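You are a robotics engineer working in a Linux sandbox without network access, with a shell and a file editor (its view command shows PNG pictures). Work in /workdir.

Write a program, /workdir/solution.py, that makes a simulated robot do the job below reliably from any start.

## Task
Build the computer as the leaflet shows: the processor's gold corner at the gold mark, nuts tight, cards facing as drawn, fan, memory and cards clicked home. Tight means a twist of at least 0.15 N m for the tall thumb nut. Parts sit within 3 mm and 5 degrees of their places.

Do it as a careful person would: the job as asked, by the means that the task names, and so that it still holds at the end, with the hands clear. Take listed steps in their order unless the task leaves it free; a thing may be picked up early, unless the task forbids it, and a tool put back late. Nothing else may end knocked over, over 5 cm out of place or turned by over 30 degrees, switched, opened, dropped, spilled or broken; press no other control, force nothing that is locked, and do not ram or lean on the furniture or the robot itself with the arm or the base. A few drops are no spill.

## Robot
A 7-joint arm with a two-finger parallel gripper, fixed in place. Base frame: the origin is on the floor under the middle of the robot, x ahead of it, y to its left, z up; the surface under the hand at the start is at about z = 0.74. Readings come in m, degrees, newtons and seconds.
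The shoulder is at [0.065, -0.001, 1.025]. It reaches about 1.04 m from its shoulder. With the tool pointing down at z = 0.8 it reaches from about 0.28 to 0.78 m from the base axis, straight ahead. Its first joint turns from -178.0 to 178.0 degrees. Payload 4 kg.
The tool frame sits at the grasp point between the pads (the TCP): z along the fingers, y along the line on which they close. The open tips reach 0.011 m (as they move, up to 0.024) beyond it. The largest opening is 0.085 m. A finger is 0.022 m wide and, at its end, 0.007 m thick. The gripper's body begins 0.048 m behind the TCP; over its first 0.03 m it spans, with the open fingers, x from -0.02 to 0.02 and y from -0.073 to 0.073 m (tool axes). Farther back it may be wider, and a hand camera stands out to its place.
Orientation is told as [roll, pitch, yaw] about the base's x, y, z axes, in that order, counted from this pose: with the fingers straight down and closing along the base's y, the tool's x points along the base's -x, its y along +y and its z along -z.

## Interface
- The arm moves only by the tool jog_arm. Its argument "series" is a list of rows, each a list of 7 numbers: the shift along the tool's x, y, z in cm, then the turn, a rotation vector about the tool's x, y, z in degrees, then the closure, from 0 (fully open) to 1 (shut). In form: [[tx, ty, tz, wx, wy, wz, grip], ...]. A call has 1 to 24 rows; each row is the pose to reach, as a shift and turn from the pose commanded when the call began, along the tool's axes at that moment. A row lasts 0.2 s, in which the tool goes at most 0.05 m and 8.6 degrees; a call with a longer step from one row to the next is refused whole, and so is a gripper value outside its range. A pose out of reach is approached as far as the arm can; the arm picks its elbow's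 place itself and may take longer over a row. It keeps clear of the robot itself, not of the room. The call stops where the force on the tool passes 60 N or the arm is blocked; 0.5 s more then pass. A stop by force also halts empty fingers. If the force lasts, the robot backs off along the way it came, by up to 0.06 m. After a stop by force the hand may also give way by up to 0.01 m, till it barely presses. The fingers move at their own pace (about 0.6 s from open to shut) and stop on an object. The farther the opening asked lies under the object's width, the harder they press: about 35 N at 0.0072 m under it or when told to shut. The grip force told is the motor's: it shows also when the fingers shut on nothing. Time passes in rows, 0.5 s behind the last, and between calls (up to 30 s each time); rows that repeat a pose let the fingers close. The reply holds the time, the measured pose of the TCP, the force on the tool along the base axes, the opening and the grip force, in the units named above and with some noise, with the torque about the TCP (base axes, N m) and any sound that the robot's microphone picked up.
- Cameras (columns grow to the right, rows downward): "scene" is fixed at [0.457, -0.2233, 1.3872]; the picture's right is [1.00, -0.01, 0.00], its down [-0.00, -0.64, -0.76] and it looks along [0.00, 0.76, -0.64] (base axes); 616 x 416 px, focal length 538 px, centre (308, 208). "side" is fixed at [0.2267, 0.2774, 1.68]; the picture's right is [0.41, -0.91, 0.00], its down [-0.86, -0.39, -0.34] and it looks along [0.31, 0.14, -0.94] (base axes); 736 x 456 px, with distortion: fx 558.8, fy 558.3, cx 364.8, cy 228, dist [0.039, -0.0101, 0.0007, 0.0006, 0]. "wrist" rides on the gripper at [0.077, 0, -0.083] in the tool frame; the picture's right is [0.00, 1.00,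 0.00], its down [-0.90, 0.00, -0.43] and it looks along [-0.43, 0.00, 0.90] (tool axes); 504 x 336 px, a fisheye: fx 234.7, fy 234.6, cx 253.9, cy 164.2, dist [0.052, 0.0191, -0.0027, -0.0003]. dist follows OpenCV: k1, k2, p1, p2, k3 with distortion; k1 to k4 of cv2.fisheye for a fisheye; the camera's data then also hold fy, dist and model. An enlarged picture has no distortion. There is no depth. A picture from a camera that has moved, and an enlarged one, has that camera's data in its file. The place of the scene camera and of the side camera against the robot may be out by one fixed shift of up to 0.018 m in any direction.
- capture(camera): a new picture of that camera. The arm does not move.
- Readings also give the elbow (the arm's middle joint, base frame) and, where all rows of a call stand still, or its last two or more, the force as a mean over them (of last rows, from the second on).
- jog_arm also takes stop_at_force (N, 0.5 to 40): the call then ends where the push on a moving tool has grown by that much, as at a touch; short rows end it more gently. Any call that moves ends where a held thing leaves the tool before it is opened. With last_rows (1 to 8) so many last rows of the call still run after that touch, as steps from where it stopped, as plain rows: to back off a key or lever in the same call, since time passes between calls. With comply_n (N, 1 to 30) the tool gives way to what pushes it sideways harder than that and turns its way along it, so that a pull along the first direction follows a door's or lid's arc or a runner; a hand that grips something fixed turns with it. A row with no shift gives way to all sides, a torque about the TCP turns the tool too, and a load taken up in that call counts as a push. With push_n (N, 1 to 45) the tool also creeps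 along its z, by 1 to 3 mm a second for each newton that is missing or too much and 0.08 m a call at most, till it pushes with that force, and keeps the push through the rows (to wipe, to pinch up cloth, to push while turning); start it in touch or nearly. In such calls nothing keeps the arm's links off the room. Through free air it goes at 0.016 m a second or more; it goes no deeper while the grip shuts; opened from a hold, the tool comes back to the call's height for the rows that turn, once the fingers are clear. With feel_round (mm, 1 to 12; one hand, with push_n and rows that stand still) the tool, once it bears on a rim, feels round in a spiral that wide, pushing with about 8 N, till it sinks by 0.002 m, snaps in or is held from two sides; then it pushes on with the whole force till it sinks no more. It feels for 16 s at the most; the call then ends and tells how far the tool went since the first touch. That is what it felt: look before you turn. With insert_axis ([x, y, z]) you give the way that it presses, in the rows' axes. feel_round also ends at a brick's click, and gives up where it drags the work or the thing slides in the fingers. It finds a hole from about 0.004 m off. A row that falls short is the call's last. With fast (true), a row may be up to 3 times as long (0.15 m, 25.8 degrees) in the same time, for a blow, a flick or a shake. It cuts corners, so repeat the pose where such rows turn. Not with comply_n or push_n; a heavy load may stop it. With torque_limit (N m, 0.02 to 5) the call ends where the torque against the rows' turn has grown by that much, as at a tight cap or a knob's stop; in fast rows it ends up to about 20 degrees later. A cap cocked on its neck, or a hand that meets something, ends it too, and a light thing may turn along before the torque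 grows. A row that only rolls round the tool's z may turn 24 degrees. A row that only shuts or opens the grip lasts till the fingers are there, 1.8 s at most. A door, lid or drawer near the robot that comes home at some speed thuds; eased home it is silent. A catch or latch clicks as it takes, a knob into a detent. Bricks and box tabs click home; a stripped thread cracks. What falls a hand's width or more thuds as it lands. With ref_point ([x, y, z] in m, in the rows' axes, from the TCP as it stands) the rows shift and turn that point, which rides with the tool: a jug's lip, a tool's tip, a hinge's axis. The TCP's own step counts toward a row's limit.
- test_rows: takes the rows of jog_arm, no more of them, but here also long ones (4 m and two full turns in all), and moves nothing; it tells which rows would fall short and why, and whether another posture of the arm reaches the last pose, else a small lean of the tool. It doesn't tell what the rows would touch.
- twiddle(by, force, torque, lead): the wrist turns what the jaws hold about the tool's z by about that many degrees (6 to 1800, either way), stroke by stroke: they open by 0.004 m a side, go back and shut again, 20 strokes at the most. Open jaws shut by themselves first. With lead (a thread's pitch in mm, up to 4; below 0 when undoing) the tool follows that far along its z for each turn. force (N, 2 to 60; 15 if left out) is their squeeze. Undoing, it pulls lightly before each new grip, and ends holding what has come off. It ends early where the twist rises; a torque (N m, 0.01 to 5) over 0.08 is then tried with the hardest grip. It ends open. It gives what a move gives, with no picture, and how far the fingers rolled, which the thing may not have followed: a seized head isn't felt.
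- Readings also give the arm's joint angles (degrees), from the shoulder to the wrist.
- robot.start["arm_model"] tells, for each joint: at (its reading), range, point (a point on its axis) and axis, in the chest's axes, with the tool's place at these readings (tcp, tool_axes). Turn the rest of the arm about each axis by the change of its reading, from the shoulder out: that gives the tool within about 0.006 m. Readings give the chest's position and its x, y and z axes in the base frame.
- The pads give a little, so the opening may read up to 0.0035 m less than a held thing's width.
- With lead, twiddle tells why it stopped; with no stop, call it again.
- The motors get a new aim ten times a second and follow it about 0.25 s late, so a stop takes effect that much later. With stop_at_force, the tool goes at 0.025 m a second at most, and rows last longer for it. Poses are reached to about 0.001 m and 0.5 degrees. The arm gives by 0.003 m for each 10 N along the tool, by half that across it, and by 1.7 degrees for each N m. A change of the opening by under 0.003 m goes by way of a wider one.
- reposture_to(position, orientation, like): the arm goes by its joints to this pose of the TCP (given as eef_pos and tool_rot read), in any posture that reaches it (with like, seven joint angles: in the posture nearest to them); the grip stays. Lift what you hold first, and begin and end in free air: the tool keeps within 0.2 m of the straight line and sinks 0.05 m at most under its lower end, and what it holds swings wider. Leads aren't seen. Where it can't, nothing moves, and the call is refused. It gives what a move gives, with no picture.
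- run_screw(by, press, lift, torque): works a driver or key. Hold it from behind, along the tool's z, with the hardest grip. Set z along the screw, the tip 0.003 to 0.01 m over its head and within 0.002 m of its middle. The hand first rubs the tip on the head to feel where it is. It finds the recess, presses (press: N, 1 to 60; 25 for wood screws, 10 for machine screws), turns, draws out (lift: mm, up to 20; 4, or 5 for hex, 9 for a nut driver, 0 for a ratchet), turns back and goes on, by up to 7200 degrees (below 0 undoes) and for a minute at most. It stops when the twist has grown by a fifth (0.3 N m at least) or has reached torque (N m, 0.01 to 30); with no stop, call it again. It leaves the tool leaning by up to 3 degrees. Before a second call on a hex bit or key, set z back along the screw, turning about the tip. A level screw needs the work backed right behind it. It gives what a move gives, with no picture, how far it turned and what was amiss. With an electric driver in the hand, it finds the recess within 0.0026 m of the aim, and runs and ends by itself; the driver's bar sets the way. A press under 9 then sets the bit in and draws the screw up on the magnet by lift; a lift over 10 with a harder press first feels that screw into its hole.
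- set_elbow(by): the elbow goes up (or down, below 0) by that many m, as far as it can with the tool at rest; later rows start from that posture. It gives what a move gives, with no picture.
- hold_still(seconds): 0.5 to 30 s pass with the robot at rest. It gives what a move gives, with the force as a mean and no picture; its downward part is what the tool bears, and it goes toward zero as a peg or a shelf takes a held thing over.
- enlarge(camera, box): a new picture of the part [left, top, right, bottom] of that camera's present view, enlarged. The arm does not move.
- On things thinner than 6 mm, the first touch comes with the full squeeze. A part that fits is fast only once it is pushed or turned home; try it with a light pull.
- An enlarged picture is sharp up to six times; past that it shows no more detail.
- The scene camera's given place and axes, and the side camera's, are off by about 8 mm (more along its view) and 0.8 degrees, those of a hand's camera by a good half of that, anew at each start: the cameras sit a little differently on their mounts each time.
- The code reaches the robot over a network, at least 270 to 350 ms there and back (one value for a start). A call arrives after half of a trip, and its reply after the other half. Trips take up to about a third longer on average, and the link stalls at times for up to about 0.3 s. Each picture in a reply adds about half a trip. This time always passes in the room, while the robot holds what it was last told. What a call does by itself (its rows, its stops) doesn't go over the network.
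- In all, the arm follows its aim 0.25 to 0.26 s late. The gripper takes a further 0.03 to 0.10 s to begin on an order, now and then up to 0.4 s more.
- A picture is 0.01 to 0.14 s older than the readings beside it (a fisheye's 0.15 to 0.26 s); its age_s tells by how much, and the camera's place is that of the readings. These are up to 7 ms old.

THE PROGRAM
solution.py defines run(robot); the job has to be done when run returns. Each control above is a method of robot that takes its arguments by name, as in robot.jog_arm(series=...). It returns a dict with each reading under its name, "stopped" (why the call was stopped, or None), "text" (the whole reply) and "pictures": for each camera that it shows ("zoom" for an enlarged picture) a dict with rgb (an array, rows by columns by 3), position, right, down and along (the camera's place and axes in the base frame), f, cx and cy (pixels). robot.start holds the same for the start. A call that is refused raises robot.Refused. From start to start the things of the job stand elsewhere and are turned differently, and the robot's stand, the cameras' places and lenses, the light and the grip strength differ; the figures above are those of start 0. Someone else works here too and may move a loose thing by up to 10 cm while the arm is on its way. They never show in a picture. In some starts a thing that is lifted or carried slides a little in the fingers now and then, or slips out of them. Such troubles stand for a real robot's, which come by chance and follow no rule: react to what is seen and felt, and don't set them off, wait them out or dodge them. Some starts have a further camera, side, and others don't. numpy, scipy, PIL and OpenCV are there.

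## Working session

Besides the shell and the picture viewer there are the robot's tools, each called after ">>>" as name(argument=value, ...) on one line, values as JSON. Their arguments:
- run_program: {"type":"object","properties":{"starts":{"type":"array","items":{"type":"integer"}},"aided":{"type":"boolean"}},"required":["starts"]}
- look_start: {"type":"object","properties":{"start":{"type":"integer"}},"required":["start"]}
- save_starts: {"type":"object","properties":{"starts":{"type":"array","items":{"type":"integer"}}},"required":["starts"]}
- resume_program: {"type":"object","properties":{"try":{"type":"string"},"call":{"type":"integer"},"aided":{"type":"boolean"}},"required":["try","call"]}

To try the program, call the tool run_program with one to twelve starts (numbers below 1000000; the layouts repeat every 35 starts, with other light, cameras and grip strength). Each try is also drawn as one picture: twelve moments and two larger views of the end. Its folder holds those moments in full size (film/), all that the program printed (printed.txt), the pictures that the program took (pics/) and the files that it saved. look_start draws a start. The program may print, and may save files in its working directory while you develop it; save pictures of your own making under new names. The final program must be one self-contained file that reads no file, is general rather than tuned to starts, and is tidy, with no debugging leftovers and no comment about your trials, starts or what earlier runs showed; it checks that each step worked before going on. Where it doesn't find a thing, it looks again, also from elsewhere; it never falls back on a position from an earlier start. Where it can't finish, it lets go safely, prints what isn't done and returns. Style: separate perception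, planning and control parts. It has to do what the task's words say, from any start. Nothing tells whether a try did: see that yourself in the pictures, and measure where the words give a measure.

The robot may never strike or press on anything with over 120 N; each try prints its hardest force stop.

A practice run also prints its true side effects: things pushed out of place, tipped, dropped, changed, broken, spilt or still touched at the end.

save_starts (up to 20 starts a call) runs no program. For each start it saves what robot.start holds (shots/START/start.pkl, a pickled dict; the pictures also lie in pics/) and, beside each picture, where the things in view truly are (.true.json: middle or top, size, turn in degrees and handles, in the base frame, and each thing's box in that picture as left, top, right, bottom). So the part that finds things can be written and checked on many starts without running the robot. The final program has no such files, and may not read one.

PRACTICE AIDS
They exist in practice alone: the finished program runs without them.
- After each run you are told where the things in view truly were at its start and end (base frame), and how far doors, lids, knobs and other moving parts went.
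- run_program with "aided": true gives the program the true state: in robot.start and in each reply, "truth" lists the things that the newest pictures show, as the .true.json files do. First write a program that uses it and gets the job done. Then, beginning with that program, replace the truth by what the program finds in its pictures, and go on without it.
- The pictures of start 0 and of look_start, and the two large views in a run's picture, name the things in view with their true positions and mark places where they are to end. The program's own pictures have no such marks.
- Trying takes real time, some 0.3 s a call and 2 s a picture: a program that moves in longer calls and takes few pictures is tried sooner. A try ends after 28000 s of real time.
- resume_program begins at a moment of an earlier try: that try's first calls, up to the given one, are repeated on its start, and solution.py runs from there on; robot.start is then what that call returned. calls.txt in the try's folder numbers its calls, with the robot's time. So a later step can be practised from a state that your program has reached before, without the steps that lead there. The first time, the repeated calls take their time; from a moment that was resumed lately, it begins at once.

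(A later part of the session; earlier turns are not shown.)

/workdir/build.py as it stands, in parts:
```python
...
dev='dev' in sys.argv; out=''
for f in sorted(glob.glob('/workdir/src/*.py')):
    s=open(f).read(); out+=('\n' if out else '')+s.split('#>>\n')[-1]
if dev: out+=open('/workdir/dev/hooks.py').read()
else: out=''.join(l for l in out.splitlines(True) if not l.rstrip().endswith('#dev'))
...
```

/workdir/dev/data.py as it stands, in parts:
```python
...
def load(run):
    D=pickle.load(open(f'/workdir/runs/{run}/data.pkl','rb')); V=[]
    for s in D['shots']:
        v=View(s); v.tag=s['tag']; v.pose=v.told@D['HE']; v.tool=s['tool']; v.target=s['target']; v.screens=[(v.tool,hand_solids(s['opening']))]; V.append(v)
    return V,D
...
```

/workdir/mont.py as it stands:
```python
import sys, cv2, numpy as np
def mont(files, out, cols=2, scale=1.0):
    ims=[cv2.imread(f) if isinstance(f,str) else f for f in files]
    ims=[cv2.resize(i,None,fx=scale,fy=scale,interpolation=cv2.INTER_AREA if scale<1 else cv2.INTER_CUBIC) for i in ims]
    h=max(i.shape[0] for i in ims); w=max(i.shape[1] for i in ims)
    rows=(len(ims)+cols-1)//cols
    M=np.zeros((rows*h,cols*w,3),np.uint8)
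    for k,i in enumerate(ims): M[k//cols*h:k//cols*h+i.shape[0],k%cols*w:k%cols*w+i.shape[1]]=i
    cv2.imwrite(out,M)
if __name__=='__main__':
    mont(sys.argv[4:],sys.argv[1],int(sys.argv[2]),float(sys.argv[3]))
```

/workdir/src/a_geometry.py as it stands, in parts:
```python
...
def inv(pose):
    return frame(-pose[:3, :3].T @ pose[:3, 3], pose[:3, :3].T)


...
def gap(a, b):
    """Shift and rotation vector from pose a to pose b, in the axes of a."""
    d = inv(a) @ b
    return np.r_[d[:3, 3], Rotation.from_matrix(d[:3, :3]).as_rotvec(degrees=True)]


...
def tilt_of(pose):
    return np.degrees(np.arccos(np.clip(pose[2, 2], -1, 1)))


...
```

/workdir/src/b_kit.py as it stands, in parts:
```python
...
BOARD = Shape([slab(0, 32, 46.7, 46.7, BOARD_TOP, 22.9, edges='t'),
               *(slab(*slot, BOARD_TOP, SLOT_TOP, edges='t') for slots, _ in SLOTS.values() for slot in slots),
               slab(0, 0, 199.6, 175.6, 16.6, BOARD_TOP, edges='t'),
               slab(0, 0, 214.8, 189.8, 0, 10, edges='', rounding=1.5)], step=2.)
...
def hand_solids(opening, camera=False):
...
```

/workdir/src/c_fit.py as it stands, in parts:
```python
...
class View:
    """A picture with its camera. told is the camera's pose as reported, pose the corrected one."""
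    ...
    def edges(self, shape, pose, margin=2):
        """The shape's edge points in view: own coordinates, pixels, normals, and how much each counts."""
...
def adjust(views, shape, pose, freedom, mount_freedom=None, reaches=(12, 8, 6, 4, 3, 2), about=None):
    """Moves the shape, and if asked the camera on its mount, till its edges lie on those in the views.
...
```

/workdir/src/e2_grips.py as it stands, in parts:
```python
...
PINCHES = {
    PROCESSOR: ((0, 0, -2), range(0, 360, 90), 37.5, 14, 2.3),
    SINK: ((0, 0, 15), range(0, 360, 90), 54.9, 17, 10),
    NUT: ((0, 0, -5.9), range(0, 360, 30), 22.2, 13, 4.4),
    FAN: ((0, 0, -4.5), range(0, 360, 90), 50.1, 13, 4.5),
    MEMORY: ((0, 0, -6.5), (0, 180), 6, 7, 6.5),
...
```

>>> run_program(starts=[1,4,12,18], aided=true)

```text
start 1: the program ran to its end; ended at 1531 s after 439 calls; force stops 0; side effects: none; picture: runs/019_start1/film.png
truly, at the start (base frame, m): main board middle [0.484, 0.336, 0.769], turned -45.0 degrees; processor middle [0.325, 0.283, 0.764], turned -41.0 degrees; heat sink middle [0.2, 0.497, 0.762], turned 115.0 degrees; tall thumb nut middle [0.332, 0.48, 0.772], turned 150.0 degrees; tall thumb nut middle [0.351, 0.399, 0.772], turned -146.0 degrees; tall thumb nut middle [0.406, 0.535, 0.772], turned 57.0 degrees; tall thumb nut middle [0.4, 0.45, 0.772], turned 13.0 degrees; orange fan middle [0.387, 0.217, 0.758], turned -40.0 degrees; memory module middle [0.633, 0.279, 0.767], turned -45.0 degrees; memory module middle [0.659, 0.253, 0.767], turned -45.0 degrees; memory module middle [0.685, 0.227, 0.767], turned -45.0 degrees; memory module middle [0.711, 0.201, 0.767], turned -45.0 degrees; red graphics card middle [0.603, 0.177, 0.78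], turned -45.0 degrees; blue flash drive middle [0.534, 0.074, 0.773], turned -45.0 degrees; yellow sound card middle [0.554, 0.141, 0.774], turned -45.0 degrees; purple radio card middle [0.472, 0.133, 0.77], turned -45.0 degrees
truly, at the end (base frame, m): main board middle [0.484, 0.337, 0.769], turned -45.0 degrees; processor middle [0.506, 0.359, 0.774], turned -45.0 degrees; heat sink middle [0.507, 0.359, 0.793], turned -45.0 degrees; tall thumb nut middle [0.558, 0.36, 0.802], turned 115.0 degrees; tall thumb nut middle [0.456, 0.359, 0.802], turned 172.0 degrees; tall thumb nut middle [0.507, 0.41, 0.802], turned -20.0 degrees; tall thumb nut middle [0.507, 0.308, 0.802], turned -35.0 degrees; orange fan middle [0.507, 0.359, 0.812], turned -45.0 degrees; memory module middle [0.46, 0.406, 0.785], turned -45.0 degrees; memory module middle [0.554, 0.313, 0.786], turned -45.0 degrees; memory module middle [0.443, 0.423, 0.785], turned -45.0 degrees; memory module middle [0.571, 0.296, 0.785], turned -45.0 degrees; red graphics card middle [0.429, 0.328, 0.798], turned -45.0 degrees; blue flash drive middle [0.505, 0.263, 0.792], turned -45.0 degrees; yellow sound card middle [0.395, 0.318, 0.792], turned -45.0 degrees; purple radio card middle [0.479, 0.237, 0.789], turned -45.0 degrees
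time 1530.1 calls 439 cpu 26

start 4: the program ran to its end; ended at 1856 s after 570 calls; force stops 0; side effects: none; picture: runs/019_start4/film.png
truly, at the start (base frame, m): main board middle [0.449, 0.442, 0.769], turned -45.0 degrees; processor middle [0.29, 0.389, 0.764], turned -41.0 degrees; heat sink middle [0.212, 0.488, 0.766], turned -48.0 degrees; tall thumb nut middle [0.215, 0.593, 0.772], turned 160.0 degrees; tall thumb nut middle [0.326, 0.557, 0.772], turned 34.0 degrees; tall thumb nut middle [0.336, 0.645, 0.772], turned -121.0 degrees; tall thumb nut middle [0.404, 0.613, 0.772], turned -140.0 degrees; orange fan middle [0.351, 0.323, 0.758], turned -40.0 degrees; memory module middle [0.597, 0.386, 0.767], turned -45.0 degrees; memory module middle [0.624, 0.359, 0.767], turned -45.0 degrees; memory module middle [0.65, 0.333, 0.767], turned -45.0 degrees; memory module middle [0.676, 0.307, 0.767], turned -45.0 degrees; red graphics card middle [0.567, 0.283, 0.78], turned -45.0 degrees; blue flash drive middle [0.498, 0.181, 0.773], turned -45.0 degrees; yellow sound card middle [0.519, 0.248, 0.774], turned -45.0 degrees; purple radio card middle [0.437, 0.239, 0.77], turned -45.0 degrees
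truly, at the end (base frame, m): main board middle [0.449, 0.443, 0.769], turned -45.0 degrees; processor middle [0.311, 0.371, 0.76], turned -33.0 degrees; heat sink middle [0.473, 0.466, 0.793], turned -45.0 degrees; tall thumb nut middle [0.472, 0.517, 0.802], turned 86.0 degrees; tall thumb nut middle [0.421, 0.466, 0.802], turned -10.0 degrees; tall thumb nut middle [0.523, 0.466, 0.802], turned -165.0 degrees; tall thumb nut middle [0.472, 0.415, 0.802], turned 143.0 degrees; orange fan middle [0.473, 0.467, 0.812], turned -45.0 degrees; memory module middle [0.425, 0.513, 0.786], turned -44.0 degrees; memory module middle [0.519, 0.42, 0.786], turned -45.0 degrees; memory module middle [0.408, 0.53, 0.785], turned -45.0 degrees; memory module middle [0.536, 0.403, 0.785], turned -45.0 degrees; red graphics card middle [0.317, 0.369, 0.769], turned -58.0 degrees; blue flash drive middle [0.469, 0.37, 0.792], turned -45.0 degrees; yellow sound card middle [0.36, 0.425, 0.792], turned -45.0 degrees; purple radio card middle [0.437, 0.239, 0.77], turned -45.0 degrees
processor: the fingers did not close on the processor
processor: the fingers did not close on the processor
processor: the fingers did not close on the processor
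thumb nut: the thumb nut is nowhere to be seen
fan: there is no way to take the fan
red graphics card: the arm stopped on its way (stopped in row 1: the held thing left the tool; the commanded pose is now the measured one)
red graphics card: there is no way to take the red graphics card
red graphics card: there is no way to take the red graphics card
purple radio card: the arm stopped on its way (stopped in row 1: the held thing left the tool; the commanded pose is now the measured one)
purple radio card: there is no way to take the purple radio card
purple radio card: there is no way to take the purple radio card
time 1855.5 calls 570 cpu 51

start 12: the program ran to its end; ended at 1592 s after 437 calls; force stops 0; side effects: none; picture: runs/019_start12/film.png
truly, at the start (base frame, m): main board middle [0.449, 0.371, 0.769], turned -45.0 degrees; processor middle [0.29, 0.318, 0.764], turned -41.0 degrees; heat sink middle [0.212, 0.417, 0.766], turned -48.0 degrees; tall thumb nut middle [0.261, 0.491, 0.772], turned 127.0 degrees; tall thumb nut middle [0.293, 0.463, 0.772], turned -45.0 degrees; tall thumb nut middle [0.253, 0.554, 0.772], turned -15.0 degrees; tall thumb nut middle [0.356, 0.523, 0.772], turned -124.0 degrees; orange fan middle [0.351, 0.252, 0.758], turned -40.0 degrees; memory module middle [0.598, 0.315, 0.767], turned -45.0 degrees; memory module middle [0.624, 0.288, 0.767], turned -45.0 degrees; memory module middle [0.65, 0.262, 0.767], turned -45.0 degrees; memory module middle [0.676, 0.236, 0.767], turned -45.0 degrees; red graphics card middle [0.567, 0.212, 0.78], turned -45.0 degrees; blue flash drive middle [0.499, 0.11, 0.773], turned -45.0 degrees; yellow sound card middle [0.519, 0.177, 0.774], turned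 -45.0 degrees; purple radio card middle [0.437, 0.168, 0.77], turned -45.0 degrees
truly, at the end (base frame, m): main board middle [0.449, 0.372, 0.769], turned -45.0 degrees; processor middle [0.472, 0.394, 0.774], turned -45.0 degrees; heat sink middle [0.471, 0.395, 0.793], turned -45.0 degrees; tall thumb nut middle [0.523, 0.395, 0.802], turned 89.0 degrees; tall thumb nut middle [0.421, 0.394, 0.802], turned -149.0 degrees; tall thumb nut middle [0.472, 0.344, 0.802], turned 100.0 degrees; tall thumb nut middle [0.472, 0.445, 0.802], turned -172.0 degrees; orange fan middle [0.471, 0.395, 0.812], turned -45.0 degrees; memory module middle [0.425, 0.441, 0.785], turned -45.0 degrees; memory module middle [0.519, 0.348, 0.786], turned -45.0 degrees; memory module middle [0.408, 0.458, 0.785], turned -45.0 degrees; memory module middle [0.536, 0.331, 0.785], turned -45.0 degrees; red graphics card middle [0.393, 0.364, 0.798], turned -45.0 degrees; blue flash drive middle [0.469, 0.299, 0.792], turned -45.0 degrees; yellow sound card middle [0.36, 0.354, 0.792], turned -45.0 degrees; purple radio card middle [0.443, 0.273, 0.789], turned -45.0 degrees
time 1591.8 calls 437 cpu 27

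start 18: the program ran to its end; ended at 1606 s after 447 calls; force stops 0; side effects: none; picture: runs/019_start18/film.png
truly, at the start (base frame, m): main board middle [0.343, 0.407, 0.769], turned -45.0 degrees; processor middle [0.184, 0.354, 0.764], turned -41.0 degrees; heat sink middle [0.044, 0.56, 0.762], turned 33.0 degrees; tall thumb nut middle [0.145, 0.541, 0.772], turned -45.0 degrees; tall thumb nut middle [0.215, 0.489, 0.772], turned 92.0 degrees; tall thumb nut middle [0.239, 0.622, 0.772], turned -17.0 degrees; tall thumb nut middle [0.274, 0.59, 0.772], turned -135.0 degrees; orange fan middle [0.245, 0.288, 0.758], turned -40.0 degrees; memory module middle [0.491, 0.35, 0.767], turned -45.0 degrees; memory module middle [0.518, 0.324, 0.767], turned -45.0 degrees; memory module middle [0.544, 0.298, 0.767], turned -45.0 degrees; memory module middle [0.57, 0.272, 0.767], turned -45.0 degrees; red graphics card middle [0.461, 0.248, 0.78], turned -45.0 degrees; blue flash drive middle [0.392, 0.145, 0.773], turned -45.0 degrees; yellow sound card middle [0.413, 0.212, 0.774], turned -45.0 degrees; purple radio card middle [0.331, 0.204, 0.77], turned -45.0 degrees
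truly, at the end (base frame, m): main board middle [0.344, 0.406, 0.769], turned -45.0 degrees; processor middle [0.366, 0.429, 0.774], turned -45.0 degrees; heat sink middle [0.367, 0.429, 0.793], turned -45.0 degrees; tall thumb nut middle [0.418, 0.429, 0.802], turned -116.0 degrees; tall thumb nut middle [0.316, 0.429, 0.802], turned -144.0 degrees; tall thumb nut middle [0.367, 0.48, 0.802], turned -64.0 degrees; tall thumb nut middle [0.367, 0.378, 0.802], turned 148.0 degrees; orange fan middle [0.367, 0.429, 0.812], turned -45.0 degrees; memory module middle [0.321, 0.476, 0.786], turned -45.0 degrees; memory module middle [0.414, 0.382, 0.786], turned -46.0 degrees; memory module middle [0.304, 0.493, 0.785], turned -46.0 degrees; memory module middle [0.43, 0.365, 0.785], turned -45.0 degrees; red graphics card middle [0.447, 0.236, 0.763], turned -58.0 degrees; blue flash drive middle [0.363, 0.333, 0.792], turned -45.0 degrees; yellow sound card middle [0.255, 0.389, 0.792], turned -45.0 degrees; purple radio card middle [0.338, 0.307, 0.789], turned -45.0 degrees
red graphics card: the arm stopped on its way (stopped in row 1: the held thing left the tool; the commanded pose is now the measured one)
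red graphics card: there is no way to take the red graphics card
red graphics card: there is no way to take the red graphics card
time 1605.5 calls 447 cpu 34
```

```bash
cd /workdir; cut -c1-230 runs/019_start1/log.txt | grep -v "^\[[0-9 s]*\]   stopped" | sed -e 's/; the commanded pose.*//' -e 's/stopped in row \([0-9]*\): the force on.*/F/' | head -120
```

```text
[28 47s] survey [('mem', 256, 65, 17, 0.85), ('mem', 145, 65, 20, 0.81), ('mem', 219, 65, 18, 0.8), ('mem', 182, 65, 17, 0.79), ('red', 196, -28, 33, 0.84), ('blu', 219, -151, 24, 0.78), ('yel', 187, -88, 26, 0.84), ('pur', 135, -
[28 47s] == processor
[32 58s] measure processor 0.96 [ 0.3 -0.   0.2] 0.00
[37 68s] hover [ 0.4  0.1  0.  -0.   0.   0. ] 0.72 [0.8]
[39 72s] grip [-0.3  0.1  0.4  0.   0.1 -0.1] [-0.3  0.   0.2  0.   0.2 -0.1] 37.50 43.40 [0.  0.1 0.2]
[40 72s]   truth proces [0.1 0.1 0.3] tilt 1
[40 72s] slip [ 0.7 -0.2 -0.3  0.   0.  -0. ] 0.83
[45 84s]   truth proces [-0.1  0.5  0.1] tilt 1
[45 84s] slip [ 1.5  0.  -1.6  0.   0.5 -0. ] 0.85
[46 84s]   truth proces [-0.1  0.5  1.1] tilt 1
[46 84s] board [ 0.3 -0.   0. ] 1.00
[48 90s] touch [-0.4 -0.1  0.3 -0.1  0.  -0.3] [ 0.8 -0.7  1. ] F
[55 102s] inspect processor [-0.2 -0.3  1.2  1.  -1.7 -0.3] 0.96
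[55 102s] == heat sink
[59 110s] measure heat sink 0.74 [ 0.3 -0.1  0.1] 7.11
[64 119s] hover [-0.2  0.  -0.   0.   0.  -0.1] 0.88 [0.8]
[66 125s] grip [-0.2 -0.1  0.1 -0.1  0.  -0. ] [ 0.3 -0.2 -0.6  0.3  0.2 -0.1] 54.70 43.90 [ 0.2 -0.   0.2]
[67 125s]   truth heat s [ 0.2  0.3 -2. ] tilt 7
[67 125s] slip [-1.  -0.1  1.  -0.   1.9  0. ] 0.79
[72 139s]   truth heat s [ 0.1  0.5 -2.6] tilt 0
[72 139s] slip [-0.6  0.1 -0.2 -0.  -0.   0. ] 0.82
[73 139s]   truth heat s [-0.  -0.2 -1.4] tilt 0
[73 139s] board [-0.1 -0.3 -0. ] 0.79
[76 150s] touch [-0.   0.2  0.2  0.1 -0.1 -0. ] [ 0.2 -0.2  0. ] F
[83 162s] inspect heat sink [ 0.3  0.3  0.5 -0.1  0.2 -0.1] 0.75
[83 162s] == thumb nut
[87 169s] measure thumb nut 0.84 [ 0.1 -0.2 -1.3] 0.00
[90 175s] hover [-0.3 -0.6  0.   0.  -0.   0.2] 0.66 [0.9]
[92 179s] grip [ 0.   0.   0.6 -0.   0.3  0.2] [-0.5 -0.  -0.1 -0.  -0.2 -0.2] 21.90 43.60 [0.1 0.  0.4]
[93 179s]   truth tall t [-0.8  0.1 -2.1] tilt 1
[93 179s] slip [-1.1 -0.1 -0.6 -0.  -0.2 -0. ] 0.55
[98 190s]   truth tall t [-0.8  0.7 -2. ] tilt 1
[98 190s] slip [-0.7 -0.  -1.1 -0.   0.1 -0. ] 0.47
[99 190s]   truth tall t [-0.1 -0.  -2. ] tilt 1
[99 190s] board [-0.1  0.7 -0. ] 0.97
[101 196s] touch [-0.3  0.1  3.6 -0.4  0.3 -0.1] [-0.4  0.1  1.1] F
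[102 257s] twiddle [ 0.  -0.2 15.9] 179.29 920.00 None
[104 328s] twiddle [-0.3 -0.5 14.5] 179.08 930.00 None
[106 369s] twiddle [-0.5 -0.6 12.2] 179.36 352.00 the twist at the wrist rose to the torque asked for
[113 382s] inspect thumb nut [-1.  -0.7 -0.8  0.1  0.2 -0. ] 0.84
[113 382s] == thumb nut
[117 389s] measure thumb nut 0.88 [ 0.4  0.1 -0. ] 0.00
[120 394s] hover [-0.5 -0.3  0.   0.  -0.   0.1] 0.82 [0.9]
[122 399s] grip [-0.5  0.5 -0.3 -0.   0.2  0.1] [-0.4  0.4 -0.6  0.1  0.3  0.1] 22.00 43.60 [ 0.  -0.1  0.6]
[123 399s]   truth tall t [ 0.2  0.3 -1.6] tilt 0
[123 399s] slip [-0.  -0.2 -0.3  0.   0.1 -0. ] 0.83
[128 410s]   truth tall t [ 0.3 -0.2 -0.9] tilt 0
[128 410s] slip [ 0.2 -0.2 -0.7  0.  -0.  -0. ] 0.85
[129 410s]   truth tall t [ 0.3 -0.2 -1.9] tilt 0
[129 410s] board [-0.5 -0.3  0. ] 0.97
[131 417s] touch [-0.  -0.1  3.7  0.2 -0.3  0.1] [ 0.6 -0.7 -0.7] F
[132 478s] twiddle [ 0.2  0.6 17.2] 179.15 910.00 None
[134 549s] twiddle [-0.6  0.5 14.3] 179.09 920.00 None
[136 590s] twiddle [-0.2 -0.5 13.2] 179.72 341.00 the twist at the wrist rose to the torque asked for
[143 603s] inspect thumb nut [-0.4  0.3 -1.2  0.2 -0.1 -0. ] 0.83
[143 603s] == thumb nut
[147 610s] measure thumb nut 0.85 [-0.1 -0.2 -1.6] 0.00
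[150 616s] hover [-0.2 -0.5  0.   0.  -0.   0.1] 0.74 [0.9]
[152 620s] grip [-0.3 -0.   0.1  0.2  0.1  0.1] [-0.1 -0.2 -0.4  0.2  0.1 -0.4] 21.90 43.90 [-0.   0.1  0.1]
[153 620s]   truth tall t [ 0.5  0.4 -2.2] tilt 1
[153 620s] slip [-0.  -0.1 -0.7 -0.  -0.1 -0. ] 0.59
[158 631s]   truth tall t [ 1.4  1.1 -1.3] tilt 1
[158 631s] slip [ 0.  -0.1 -0.7 -0.  -0.7 -0. ] 0.58
[159 631s]   truth tall t [ 0.7  0.4 -1.3] tilt 1
[159 631s] board [-0.4  0.1  0.1] 0.89
[161 638s] touch [ 0.5 -0.2  3.5  0.1  0.   0. ] [ 0.1 -0.8  0.8] F
[162 700s] twiddle [ 0.5  0.3 16.4] 179.59 930.00 None
[164 772s] twiddle [ 0.5  0.  14.4] 179.90 920.00 None
[166 812s] twiddle [ 0.5 -0.5 13.2] 179.68 352.00 the twist at the wrist rose to the torque asked for
[173 826s] inspect thumb nut [ 0.5 -0.  -0.3 -0.1  0.2 -0. ] 0.82
[173 826s] == thumb nut
[177 833s] measure thumb nut 0.87 [-0.1  0.8  1.9] 0.00
[180 839s] hover [-0.1 -0.1 -0.  -0.  -0.  -0. ] 0.78 [0.9]
[182 844s] grip [-0.  -0.1  0.2  0.3 -0.1 -0.3] [ 0.2 -0.1 -0.3  0.3 -0.1 -0.3] 21.70 43.90 [ 0.2 -0.3  0.1]
[183 844s]   truth tall t [ 0.3  0.8 -1. ] tilt 1
[183 844s] slip [-0.3 -0.1  0.5 -0.   0.1  0. ] 0.62
[188 855s]   truth tall t [ 0.4  0.3 -0.9] tilt 1
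[188 855s] slip [-0.4 -0.1  0.6  0.  -0.7  0. ] 0.57
[189 855s]   truth tall t [ 0.4  0.3 -0.9] tilt 1
[189 855s] board [ 0.3 -0.1  0. ] 0.95
[191 861s] touch [-0.1 -0.   4.8  0.4 -0.  -0.3] [-0.1  0.6 -0.7] F
[192 921s] twiddle [ 0.2 -0.1 17.7] 179.29 900.00 None
[194 994s] twiddle [-0.1  0.4 17. ] 179.90 920.00 None
[196 1042s] twiddle [-0.1  0.4 16.5] 178.88 393.00 the twist at the wrist rose to the torque asked for
[203 1053s] inspect thumb nut [-0.2  0.  -0.6 -0.3 -0.1 -0. ] 0.86
[203 1053s] == fan
[207 1060s] measure fan 0.87 [-0.5 -0.6 -0.5] 0.00
[212 1070s] hover [-1.2 -0.3  0.   0.  -0.  -0. ] 0.71 [0.9]
[214 1076s] grip [-0.4  0.2  0.1 -0.1 -0.   0.2] [ 0.3 -0.3 -0.5  0.1 -0.  -0.1] 50.20 43.30 [ 0.4 -0.5  1.4]
[215 1076s]   truth orange [ 0.2 -0.4 -1.6] tilt 0
[215 1076s] slip [-0.7 -0.2  0.1 -0.   0.9  0. ] 0.74
[220 1086s]   truth orange [ 0.9  0.3 -0.5] tilt 0
[220 1086s] slip [-0.6 -0.2  0.3  0.   0.1  0. ] 0.73
[221 1086s]   truth orange [ 0.9  0.3 -1.5] tilt 0
[221 1086s] board [-0.1  0.2  0.1] 0.84
[223 1094s]   heard snap
[223 1094s] touch [-0.1 -0.6 -0.8 -0.2 -0.   0. ] [ 1.1 -1.4 -0.9] F
[224 1098s] push [-0.1 -0.6 -0.8 -0.2 -0.   0. ] [-1.1 -2.  24.5] None None
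[231 1110s] inspect fan [ 0.4  0.2 -0.7 -2.3  3.5  0.1] 0.91
[231 1110s] == memory module
[235 1117s] measure memory module 0.91 [-0.1 -0.  -0.4] 0.00
[238 1123s] hover [-0.1  0.  -0.  -0.  -0.   0. ] 0.89 [0.8]
[240 1128s] grip [-0.2 -0.3  0.8  0.1  0.3 -0.1] [-0.1 -0.2  0.8  0.1  0.3 -0. ] 5.70 42.30 [-0.1 -0.1  0.1]
[241 1128s]   truth memory [-0.  -0.5  2.8] tilt 1
[241 1128s] slip [ 0.7 -0.  -0.9  0.   0.9 -0. ] 0.83
[246 1139s]   truth memory [0.8 0.5 3.4] tilt 0
[246 1139s] slip [ 0.7 -0.2 -0.3 -0.   1.2 -0. ] 0.94
[247 1139s]   truth memory [ 0.1 -0.2  3.4] tilt 0
[247 1139s] board [-0.1  0.   0. ] 1.00
[249 1145s] touch [ 0.2 -0.4  5.1 -0.  -0.   0.1] [-0.2 -0.3  1. ] F
[250 1150s]   heard snap
[250 1150s] push [-0.1 -0.2  0.3 -0.2 -0.8  0.1] [-1.8 -2.1 27.9] snap None
[257 1162s] inspect memory module [ 0.4 -0.5 -0.5  1.2  0.1  0.1] 0.91
[257 1162s] == memory module
[261 1169s] measure memory module 0.90 [ 0.4 -0.2  1.2] 0.00
[264 1176s] hover [-0.3 -0.  -0.   0.   0.   0. ] 0.91 [0.8]
[266 1181s] grip [-0.4 -0.7  0.3  0.2  0.2 -0.1] [ 0.2  0.3 -0.9  0.2  0.1 -0.1] 5.70 42.20 [-0.7 -0.3  0.5]
[267 1181s]   truth memory [0.1 0.2 1.6] tilt 1
[267 1181s] slip [0.5 0.1 0.5 0.  0.1 0. ] 0.78
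[272 1191s]   truth memory [1.  0.3 1.4] tilt 1
```

```bash
cd /workdir; for s in 4 18; do echo "=== $s"; cut -c1-200 runs/019_start$s/log.txt | sed -e 's/; the commanded pose.*//' -e 's/stopped in row \([0-9]*\): the force on.*/F/' | awk '/== /{p=0} /== (red|purple)/{p=1} /== proc/&&c++<1{p=1} p' ; done
```

```text
=== 4
[28 48s] == processor
[32 61s] measure processor 0.95 [-0.3 -0.6  2. ] 0.00
[37 70s] hover [-0.5  0.7 -0.   0.   0.   0.1] 0.45 [0.8]
[39 75s] grip [ 0.2  0.3  0.   0.2 -0.1  0.1] [ 0.9  0.  -2.3  0.1  0.1 -0.2] 0.00 13.50 [ 0.9 -0.6  4.3]
[40 77s] SETBACK the fingers did not close on the processor
[484 1672s] == red graphics card
[488 1679s] measure red graphics card 0.93 [ 0.2 -0.8  0.4] 0.00
[491 1684s] hover [-0.8  0.6 -0.  -0.  -0.  -0. ] 0.97 [0.9]
[493 1689s] grip [-0.2 -0.2  0.9 -0.1 -0.1 -0.1] [-0.1 -0.2  0.6 -0.1 -0.1 -0.1] 12.50 22.80 [-0.2 -0.2  0.4]
[494 1689s]   truth red gr [-0.9  0.4  4.7] tilt 1
[494 1689s] slip [-1.3 -0.1  0.3 -0.  -0.8  0. ] 0.47
[498 1698s]   stopped jog_arm stopped in row 1: the held thing left the tool
[498 1698s] SETBACK the arm stopped on its way (stopped in row 1: the held thing left the tool
[499 1699s] == red graphics card
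[503 1706s] measure red graphics card 0.12 [-14.4 -10.4 -90.6] 85.43
[509 1722s] measure red graphics card 0.71 [ 3.2  1.3 -1. ] 93.03
[511 1728s] regrasp 37 None
[511 1728s] SETBACK there is no way to take the red graphics card
[511 1728s] == red graphics card
[515 1736s] measure red graphics card 0.70 [-0.1 -0.1  0.5] 92.84
[517 1741s] regrasp 37 None
[517 1741s] SETBACK there is no way to take the red graphics card
[517 1741s] == purple radio card
[521 1749s] measure purple radio card 0.77 [0.3 0.1 0.6] 0.00
[524 1757s] hover [-0.2  0.6 -0.  -0.  -0.  -0.2] 0.81 [0.8]
[526 1763s] grip [ 0.2 -0.4 -0.4 -0.2  0.2  0.4] [ 0.2 -0.4 -0.5 -0.2  0.2  0.3] 5.60 21.10 [-0.1  0.3  0.1]
[527 1763s]   truth purple [-0.6  0.2  4.7] tilt 2
[527 1763s] slip [-0.8  0.2 -0.1 -0.  -0.1  0. ] 0.43
[529 1766s]   stopped jog_arm stopped in row 1: the held thing left the tool
[529 1766s] SETBACK the arm stopped on its way (stopped in row 1: the held thing left the tool
[532 1772s] == purple radio card
[536 1778s] measure purple radio card 0.58 [  2.2  -5.7 -39.5] 86.64
[538 1783s] regrasp 37 None
[538 1783s] SETBACK there is no way to take the purple radio card
[538 1783s] == purple radio card
[542 1792s] measure purple radio card 0.52 [-0.7 -0.8  0.1] 84.92
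[544 1796s] regrasp 37 None
[544 1796s] SETBACK there is no way to take the purple radio card
=== 18
[28 48s] == processor
[32 60s] measure processor 0.95 [0.2 0.3 0.4] 0.00
[37 69s] hover [ 0.   0.2 -0.  -0.   0.  -0. ] 0.93 [0.8]
[39 74s] grip [-0.6  0.8  0.3 -0.1 -0.2 -0.2] [-0.2  0.6 -0.  -0.1 -0.1  0.2] 37.70 30.10 [ 0.  -0.2  0. ]
[40 74s]   truth proces [ 0.   0.1 -0.1] tilt 2
[40 74s] slip [-0.1 -0.2 -0.6 -0.   0.6  0. ] 0.62
[45 86s]   truth proces [-0.4 -0.4  0.7] tilt 2
[45 86s] slip [ 0.5  0.  -1.6 -0.   1.4  0. ] 0.70
[46 86s]   truth proces [-0.4 -0.4  0.7] tilt 2
[46 86s] board [-0.1  0.4 -0. ] 1.00
[48 93s] touch [-0.8 -0.6  0.5 -0.1  0.2  0. ] [ 0.1  1.7 -0.7] F
[55 106s] inspect processor [-0.6  0.3  2.9 -0.4 -2.5  0.1] 0.97
[363 1422s] == red graphics card
[367 1430s] measure red graphics card 0.94 [ 0.1  0.3 -0.4] 0.00
[370 1438s] hover [ 0.1  0.2 -0.  -0.  -0.   0.1] 0.95 [0.9]
[372 1444s] grip [-0.3 -0.5  0.7  0.2 -0.  -0. ] [-0.4 -0.4  0.4  0.2 -0.  -0. ] 12.20 29.60 [ 0.  -0.1 -0.2]
[373 1444s]   truth red gr [1.  0.2 2. ] tilt 0
[373 1444s] slip [ 0.5 -0.1  0.2 -0.  -0.8 -0. ] 0.91
[376 1449s]   stopped jog_arm stopped in row 1: the held thing left the tool
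[376 1449s] SETBACK the arm stopped on its way (stopped in row 1: the held thing left the tool
[377 1450s] == red graphics card
[381 1458s] measure red graphics card 0.35 [ -17.6  -13.7 -114.5] 85.57
[387 1472s] measure red graphics card 0.94 [ 1.2 -9.6 -6.8] 90.26
[389 1478s] regrasp 44 None
[389 1478s] SETBACK there is no way to take the red graphics card
[389 1478s] == red graphics card
[393 1487s] measure red graphics card 0.96 [0.1 0.1 0.1] 89.96
[395 1493s] regrasp 45 None
[395 1493s] SETBACK there is no way to take the red graphics card
[395 1493s] == purple radio card
[399 1502s] measure purple radio card 0.85 [0.3 0.5 0.3] 0.00
[402 1510s] hover [ 0.3 -0.2 -0.  -0.   0.  -0. ] 0.94 [0.7]
[404 1515s] grip [-0.5  0.3 -0.4 -0.   0.1  0.1] [-0.5 -0.  -0.7  0.1  0.1  0.2] 5.70 28.30 [-0.   0.3  0.1]
[405 1515s]   truth purple [-0.8 -0.   2.3] tilt 1
[405 1515s] slip [-0.4 -0.4  0.  -0.  -0.1 -0. ] 0.82
[410 1526s]   truth purple [-0.2 -0.4  2.8] tilt 0
[410 1526s] slip [-0.8 -0.2  0.6  0.  -0.3 -0. ] 0.84
[411 1526s]   truth purple [-0.2 -0.4  2.8] tilt 0
[411 1526s] board [-0.1  0.1  0. ] 1.00
[413 1532s] touch [-0.1 -0.3  4.6  0.1  0.   0. ] [0.3 0.1 0.4] F
[414 1537s]   heard snap
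[414 1537s] push [-0.  -0.4 -0.7  0.3  0.1  0.1] [-1.6 -1.5 24.9] snap None
[421 1550s] inspect purple radio card [ 0.4 -0.  -2.6 -1.2  0.8 -0. ] 0.63
```

```bash
cd /workdir; for s in 4 18 12; do echo "=== $s"; grep -E "truth|grip" runs/019_start$s/log.txt | awk '/grip/{printf "\n%s %s sq", $1,$2; for(i=NF-5;i<=NF;i++) if($i ~ /^[0-9]+\.[0-9][0-9]$/) printf " %s",$i; n=0} /truth/{ if(n++<2){ $1="";$2="";$3=""; printf " |%s",$0}}'; echo; done; sed -n '370,377p' runs/019_start18/calls.txt; sed -n '492,499p;526,530p' runs/019_start4/calls.txt; grep -E "== (fan|thumb)|SETB|measure (fan|thumb)|regrasp" runs/019_start4/log.txt | cut -c1-150
```

```text
=== 4

[39 75s] sq 0.00 13.50
[51 100s] sq 0.10 13.00
[65 127s] sq 0.00 12.40
[79 156s] sq 54.70 22.90 |   heat s [-0.1 0.5 -0.5] tilt 0 |   heat s [-0.1 -0.1 -0.1] tilt 0
[89 192s] sq
[185 364s] sq 22.20 22.70 |   tall t [0.2 0.3 2. ] tilt 1 |   tall t [-0.1 -0.1 1.7] tilt 1
[215 590s] sq 21.90 22.80 |   tall t [-0.1 0.5 0.4] tilt 1 |   tall t [0.2 0.4 0.8] tilt 1
[245 834s] sq 22.10 22.50 |   tall t [0.3 0. 1. ] tilt 0 |   tall t [-0.2 -0.5 2. ] tilt 0
[287 1081s] sq 21.60 22.70 |   tall t [-0.7 0. 1.2] tilt 1 |   tall t [ 0.4 -0.4 1.7] tilt 1
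[325 1338s] sq 50.10 22.40 |   orange [ 0.2 0.4 -0.5] tilt 0 |   orange [-0.3 -0.1 5.2] tilt 1
[351 1391s] sq 5.80 21.90 |   memory [ 0. -0. 4.1] tilt 1 |   memory [0.3 0.4 3.8] tilt 0
[383 1458s] sq 6.10 21.10 |   memory [-0.2 -0.2 4.8] tilt 1 |   memory [-0.4 -0.1 4.9] tilt 1
[415 1525s] sq 5.80 21.80 |   memory [-0.2 -0.5 3.6] tilt 1 |   memory [-0.1 -0.3 3.7] tilt 0
[441 1583s] sq 6.00 21.80 |   memory [-0.2 -0.1 4.2] tilt 1 |   memory [-0.5 0.3 4.1] tilt 0
[467 1638s] sq 8.20 23.10 |   blue f [-0.2 -0.5 6. ] tilt 0 |   blue f [-0.2 -0.2 6.6] tilt 0
[493 1689s] sq 12.50 22.80 |   red gr [-0.9 0.4 4.7] tilt 1
[526 1763s] sq 5.60 21.10 |   purple [-0.6 0.2 4.7] tilt 2
[553 1818s] sq 6.00 21.40 |   yellow [ 0. -0.5 4.2] tilt 0 |   yellow [-0.5 0. 4.7] tilt 1
=== 18

[39 74s] sq 30.10 |   proces [ 0. 0.1 -0.1] tilt 2 |   proces [-0.4 -0.4 0.7] tilt 2
[66 129s] sq 54.80 29.50 |   heat s [-0.2 0.4 -2.2] tilt 7 |   heat s [ 0.6 -0.1 -2.3] tilt 0
[92 182s] sq 21.60 29.70 |   tall t [ 0.7 0.4 -1.7] tilt 1 |   tall t [ 0.3 0.6 -1.7] tilt 1
[122 421s] sq 21.80 29.80 |   tall t [ 0.4 -0.9 -1.8] tilt 2 |   tall t [ 0.4 -0.8 -1.8] tilt 2
[152 651s] sq 22.00 29.40 |   tall t [ 0. -0.8 -2.5] tilt 1 |   tall t [ 0.2 0.3 -2.6] tilt 2
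[182 880s] sq 21.90 30.00 |   tall t [ 0.6 0. -2.2] tilt 1 |   tall t [ 0.4 -0.3 -1.9] tilt 1
[214 1114s] sq 50.00 29.30 |   orange [ 0.1 0. -1.5] tilt 0 |   orange [ 0.4 -0.3 -1.4] tilt 0
[240 1168s] sq 6.00 28.00 |   memory [0.7 0. 1.4] tilt 0 |   memory [-0.2 0.6 2.1] tilt 0
[266 1222s] sq 5.80 28.80 |   memory [-0.3 0.1 2.2] tilt 1 |   memory [ 0.7 -0.3 2.3] tilt 0
[292 1275s] sq 5.90 28.80 |   memory [0.6 0.2 0.8] tilt 1 |   memory [0.6 0.1 1. ] tilt 0
[320 1333s] sq 6.30 28.40 |   memory [-0.4 0.2 1.4] tilt 1 |   memory [0.4 0.3 2.2] tilt 0
[346 1387s] sq 8.10 30.20 |   blue f [-0.2 -0.5 2. ] tilt 0 |   blue f [-0.4 -0.3 2.4] tilt 0
[372 1444s] sq 12.20 29.60 |   red gr [1. 0.2 2. ] tilt 0
[404 1515s] sq 5.70 28.30 |   purple [-0.8 -0. 2.3] tilt 1 |   purple [-0.2 -0.4 2.8] tilt 0
[430 1570s] sq 5.40 28.30 |   yellow [ 0.2 -0.5 1.7] tilt 1 |   yellow [0. 0.7 1.6] tilt 0
=== 12

[39 93s] sq 37.60 39.80 |   proces [-0.4 -0.2 0.2] tilt 1 |   proces [-0.2 -0. -0.5] tilt 2
[64 143s] sq 54.80 39.70 |   heat s [-1.1 0.2 -1.6] tilt 0 |   heat s [-0.3 0.2 -2. ] tilt 0
[90 197s] sq 21.40 39.60 |   tall t [ 0. 0.5 -1.9] tilt 1 |   tall t [-0.5 -0.1 -2.1] tilt 1
[120 425s] sq 21.80 39.90 |   tall t [ 0.3 -0. -1.4] tilt 1 |   tall t [ 0. 0. -0.7] tilt 1
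[150 653s] sq 21.60 39.50 |   tall t [-0.6 0.3 -1.8] tilt 1 |   tall t [-0.3 0.6 -1.3] tilt 1
[180 894s] sq 22.00 40.40 |   tall t [ 0.3 0.3 -1.7] tilt 1 |   tall t [ 0.5 0.6 -2. ] tilt 2
[212 1128s] sq 50.00 39.60 |   orange [-0.9 0.1 -1.5] tilt 0 |   orange [-0.9 0. -1.2] tilt 0
[238 1182s] sq 6.20 38.30 |   memory [-0.4 -0. 1.8] tilt 1 |   memory [-0.6 0.1 2.2] tilt 0
[264 1237s] sq 6.00 38.60 |   memory [-0.4 0.2 2.2] tilt 1 |   memory [ 0.4 -0.2 2.8] tilt 0
[290 1289s] sq 6.10 38.10 |   memory [0.1 0.4 1.6] tilt 0 |   memory [-0.6 0.3 1.9] tilt 0
[316 1345s] sq 6.10 38.80 |   memory [-0.4 0. 1.8] tilt 0 |   memory [-0.9 -0.4 1.4] tilt 0
[342 1400s] sq 8.20 39.70 |   blue f [ 0.1 -0.4 1.8] tilt 0 |   blue f [ 0.5 -0.1 2.3] tilt 0
[368 1453s] sq 12.70 39.60 |   red gr [0.2 0.2 1.2] tilt 1 |   red gr [ 0.6 -0.2 1.8] tilt 1
[394 1506s] sq 5.70 38.20 |   purple [-0.3 -0.2 2. ] tilt 1 |   purple [0.3 0.4 2.1] tilt 0
[420 1557s] sq 5.60 38.00 |   yellow [ 0.2 -0.1 2. ] tilt 0 |   yellow [0.1 0.3 2.2] tilt 0
370 1438.1 s enlarge
371 1442.1 s jog_arm
372 1443.5 s jog_arm
373 1443.8 s enlarge
374 1446.3 s jog_arm
375 1448.2 s jog_arm
376 1449.3 s jog_arm
377 1450.5 s jog_arm
492 1687.9 s jog_arm
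493 1689.2 s jog_arm
494 1689.5 s enlarge
495 1692.1 s jog_arm
496 1694.0 s jog_arm
497 1696.9 s jog_arm
498 1697.9 s jog_arm
499 1699.3 s jog_arm
526 1762.6 s jog_arm
527 1763.0 s enlarge
528 1765.5 s jog_arm
529 1766.5 s jog_arm
530 1767.8 s jog_arm
[40 77s] SETBACK the fingers did not close on the processor
[52 102s] SETBACK the fingers did not close on the processor
[66 129s] SETBACK the fingers did not close on the processor
[96 205s] == thumb nut
[100 212s] measure thumb nut 0.57 [-0.3  0.1 -0.3] 0.00
[106 224s] measure thumb nut 0.54 [ 1.3  3.8 11.4] 0.00
[122 251s] measure thumb nut 0.58 [-0.3 -0.3  0.3] 0.00
[138 280s] measure thumb nut 0.61 [-0.  -0.4  0. ] 0.00
[138 280s] SETBACK the thumb nut is nowhere to be seen
[138 280s] == thumb nut
[142 287s] measure thumb nut 0.60 [1.2 1.4 4.1] 0.00
[148 298s] measure thumb nut 0.59 [0.2 0.7 4.4] 0.00
[164 325s] measure thumb nut 0.53 [1.4 1.2 3.5] 0.00
[180 353s] measure thumb nut 0.65 [0.1 0.9 4.6] 0.00
[206 572s] == thumb nut
[210 580s] measure thumb nut 0.75 [-0.2  1.3  4.3] 0.00
[236 815s] == thumb nut
[240 822s] measure thumb nut 0.67 [0.  1.6 2.4] 0.00
[266 1044s] == thumb nut
[282 1070s] measure thumb nut 0.68 [-0.2 -0.   0.2] 0.00
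[308 1302s] == fan
[312 1310s] measure fan 0.66 [-0.2 -0.4  2.1] 178.23
[314 1314s] regrasp 39 None
[314 1314s] SETBACK there is no way to take the fan
[314 1314s] == fan
[318 1323s] measure fan 0.90 [ 0.1 -0.7 -1.6] 0.00
[498 1698s] SETBACK the arm stopped on its way (stopped in row 1: the held thing left the tool; the commanded pose is now the measured one)
[511 1728s] regrasp 37 None
[511 1728s] SETBACK there is no way to take the red graphics card
[517 1741s] regrasp 37 None
[517 1741s] SETBACK there is no way to take the red graphics card
[529 1766s] SETBACK the arm stopped on its way (stopped in row 1: the held thing left the tool; the commanded pose is now the measured one)
[538 1783s] regrasp 37 None
[538 1783s] SETBACK there is no way to take the purple radio card
[544 1796s] regrasp 37 None
[544 1796s] SETBACK there is no way to take the purple radio card
```

View /workdir/runs/019_start4/film.png

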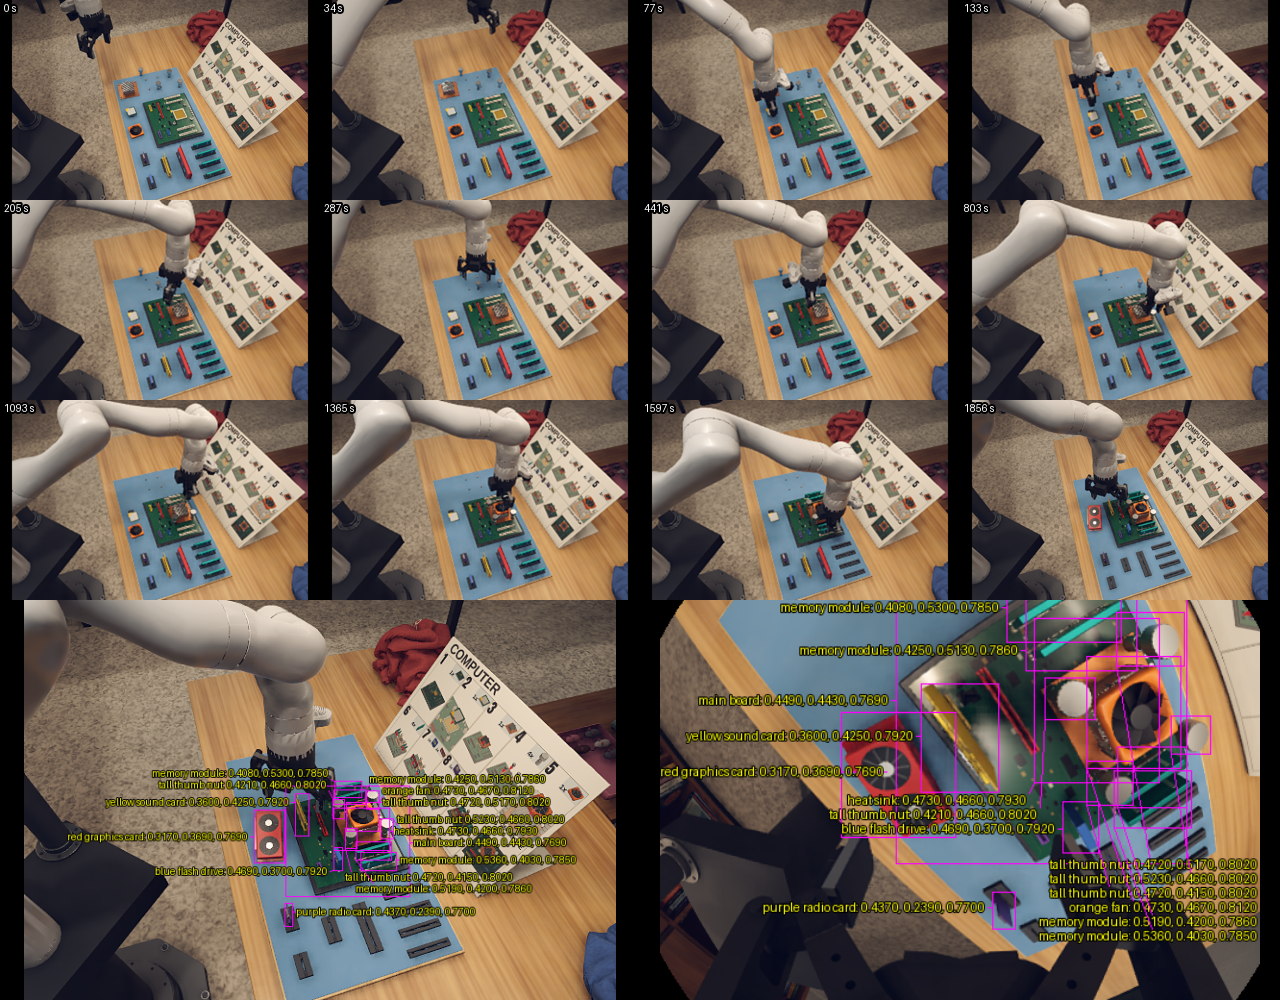

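```bash
cd /workdir/dev; cat > sh.py <<'E'
import sys,time,pickle,glob,re,os; sys.path[:0]=['/workdir','/workdir/src','/workdir/dev']
from g_job import *
import g_job,lay
from mont import mont
np.set_printoptions(precision=2,suppress=True,linewidth=200)
KINDS={k.name:k for k in PINCHES}
def shot(run,n):
    S=pickle.load(open(f'/workdir/runs/{run}/shots/{n}.pkl','rb')); v=View(S['pic']); v.pose=v.told@S['HE']; v.tool=v.told@inv(S['mount']); v.screens=[(v.tool,hand_solids(S['opening']))]; v.S=S; v.n=n; return v
def ids(run): return sorted(int(os.path.basename(f)[:-4]) for f in glob.glob(f'/workdir/runs/{run}/shots/*.pkl'))
def draw(v,shape=None,T=None,sc=1.,col=(0,255,255),im=None):
    if im is None: im=cv2.resize(v.rgb[...,::-1],None,fx=sc,fy=sc,interpolation=cv2.INTER_CUBIC)
    if shape is not None:
      for u in v.edges(shape,T)[1]:
        u=(u+.5)*sc-.5; cv2.circle(im,(int(u[0]*16),int(u[1]*16)),10,col,-1,cv2.LINE_AA,4)
    return im
E
cat > t15.py <<'E'
from sh import *
for run in ('019_start4','019_start1'):
    I=ids(run); V=[shot(run,n) for n in I[:7]]; L=shot(run,I[7]); B=L.S['board']; print(run,gap(np.eye(4),B),gap(np.eye(4),L.S['HE']))
    for v in V:
        v.pose=v.told@L.S['HE']; T,_,s=adjust([v],BOARD,B,(3,3,3,1,1,1),reaches=(6,4,3,2)); print(v.n,gap(B,T),round(s,2),round(adjust([v],BOARD,B,(0,)*6,reaches=(2,))[2],2),round(180-tilt_of(v.tool)),v.S['pic'].get('age_s'))
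    if run.endswith('4'): mont([draw(v,BOARD,B) for v in V[:6]],'/workdir/v/a.png',3,1)
E
python t15.py
```

```text
019_start4 [449.29 442.57 753.17  -0.    -0.   -45.62] [ 0.8   4.23 -9.54  0.11 -0.19  0.96]
4 [ 0.45  0.19 -0.69 -0.13  0.13  0.06] 0.93 0.89 0 0.173
6 [ 0.43 -1.26  2.51 -1.18  0.79  0.53] 0.74 0.61 10 0.167
8 [ 0.24 -0.14 -0.44  0.44 -0.02  0.15] 0.99 0.92 25 0.17
10 [-0.18  0.21 -1.22  0.06  0.    0.07] 0.97 0.8 10 0.182
12 [-0.12 -0.68 -0.65 -0.11 -0.12  0.1 ] 0.96 0.79 0 0.181
14 [-0.6  -0.27 -0.28 -0.13 -0.18  0.18] 1.0 0.83 20 0.17
16 [-0.15 -0.   -0.63 -0.23 -0.96  0.17] 0.86 0.79 15 0.163
019_start1 [484.07 335.94 750.98   0.     0.   -45.  ] [ 2.84 -7.15 -0.93  0.49  0.29 -0.48]
4 [-0.05 -0.08 -0.29  0.14 -0.03 -0.02] 0.9 0.89 0 0.188
6 [ 0.02  0.15 -0.17  0.11  0.01 -0.02] 0.99 0.99 10 0.197
8 [ 0.02 -0.01 -0.06 -0.03  0.08  0.  ] 1.0 1.0 25 0.176
10 [-0.02  0.01 -0.03 -0.16 -0.02  0.02] 1.0 1.0 10 0.195
12 [-0.04 -0.01  0.1  -0.15  0.08  0.01] 1.0 1.0 0 0.199
14 [0.15 0.21 0.26 0.06 0.03 0.03] 1.0 1.0 20 0.19
16 [-0.01  0.02 -0.08  0.29  0.1  -0.01] 0.94 0.94 15 0.171
```

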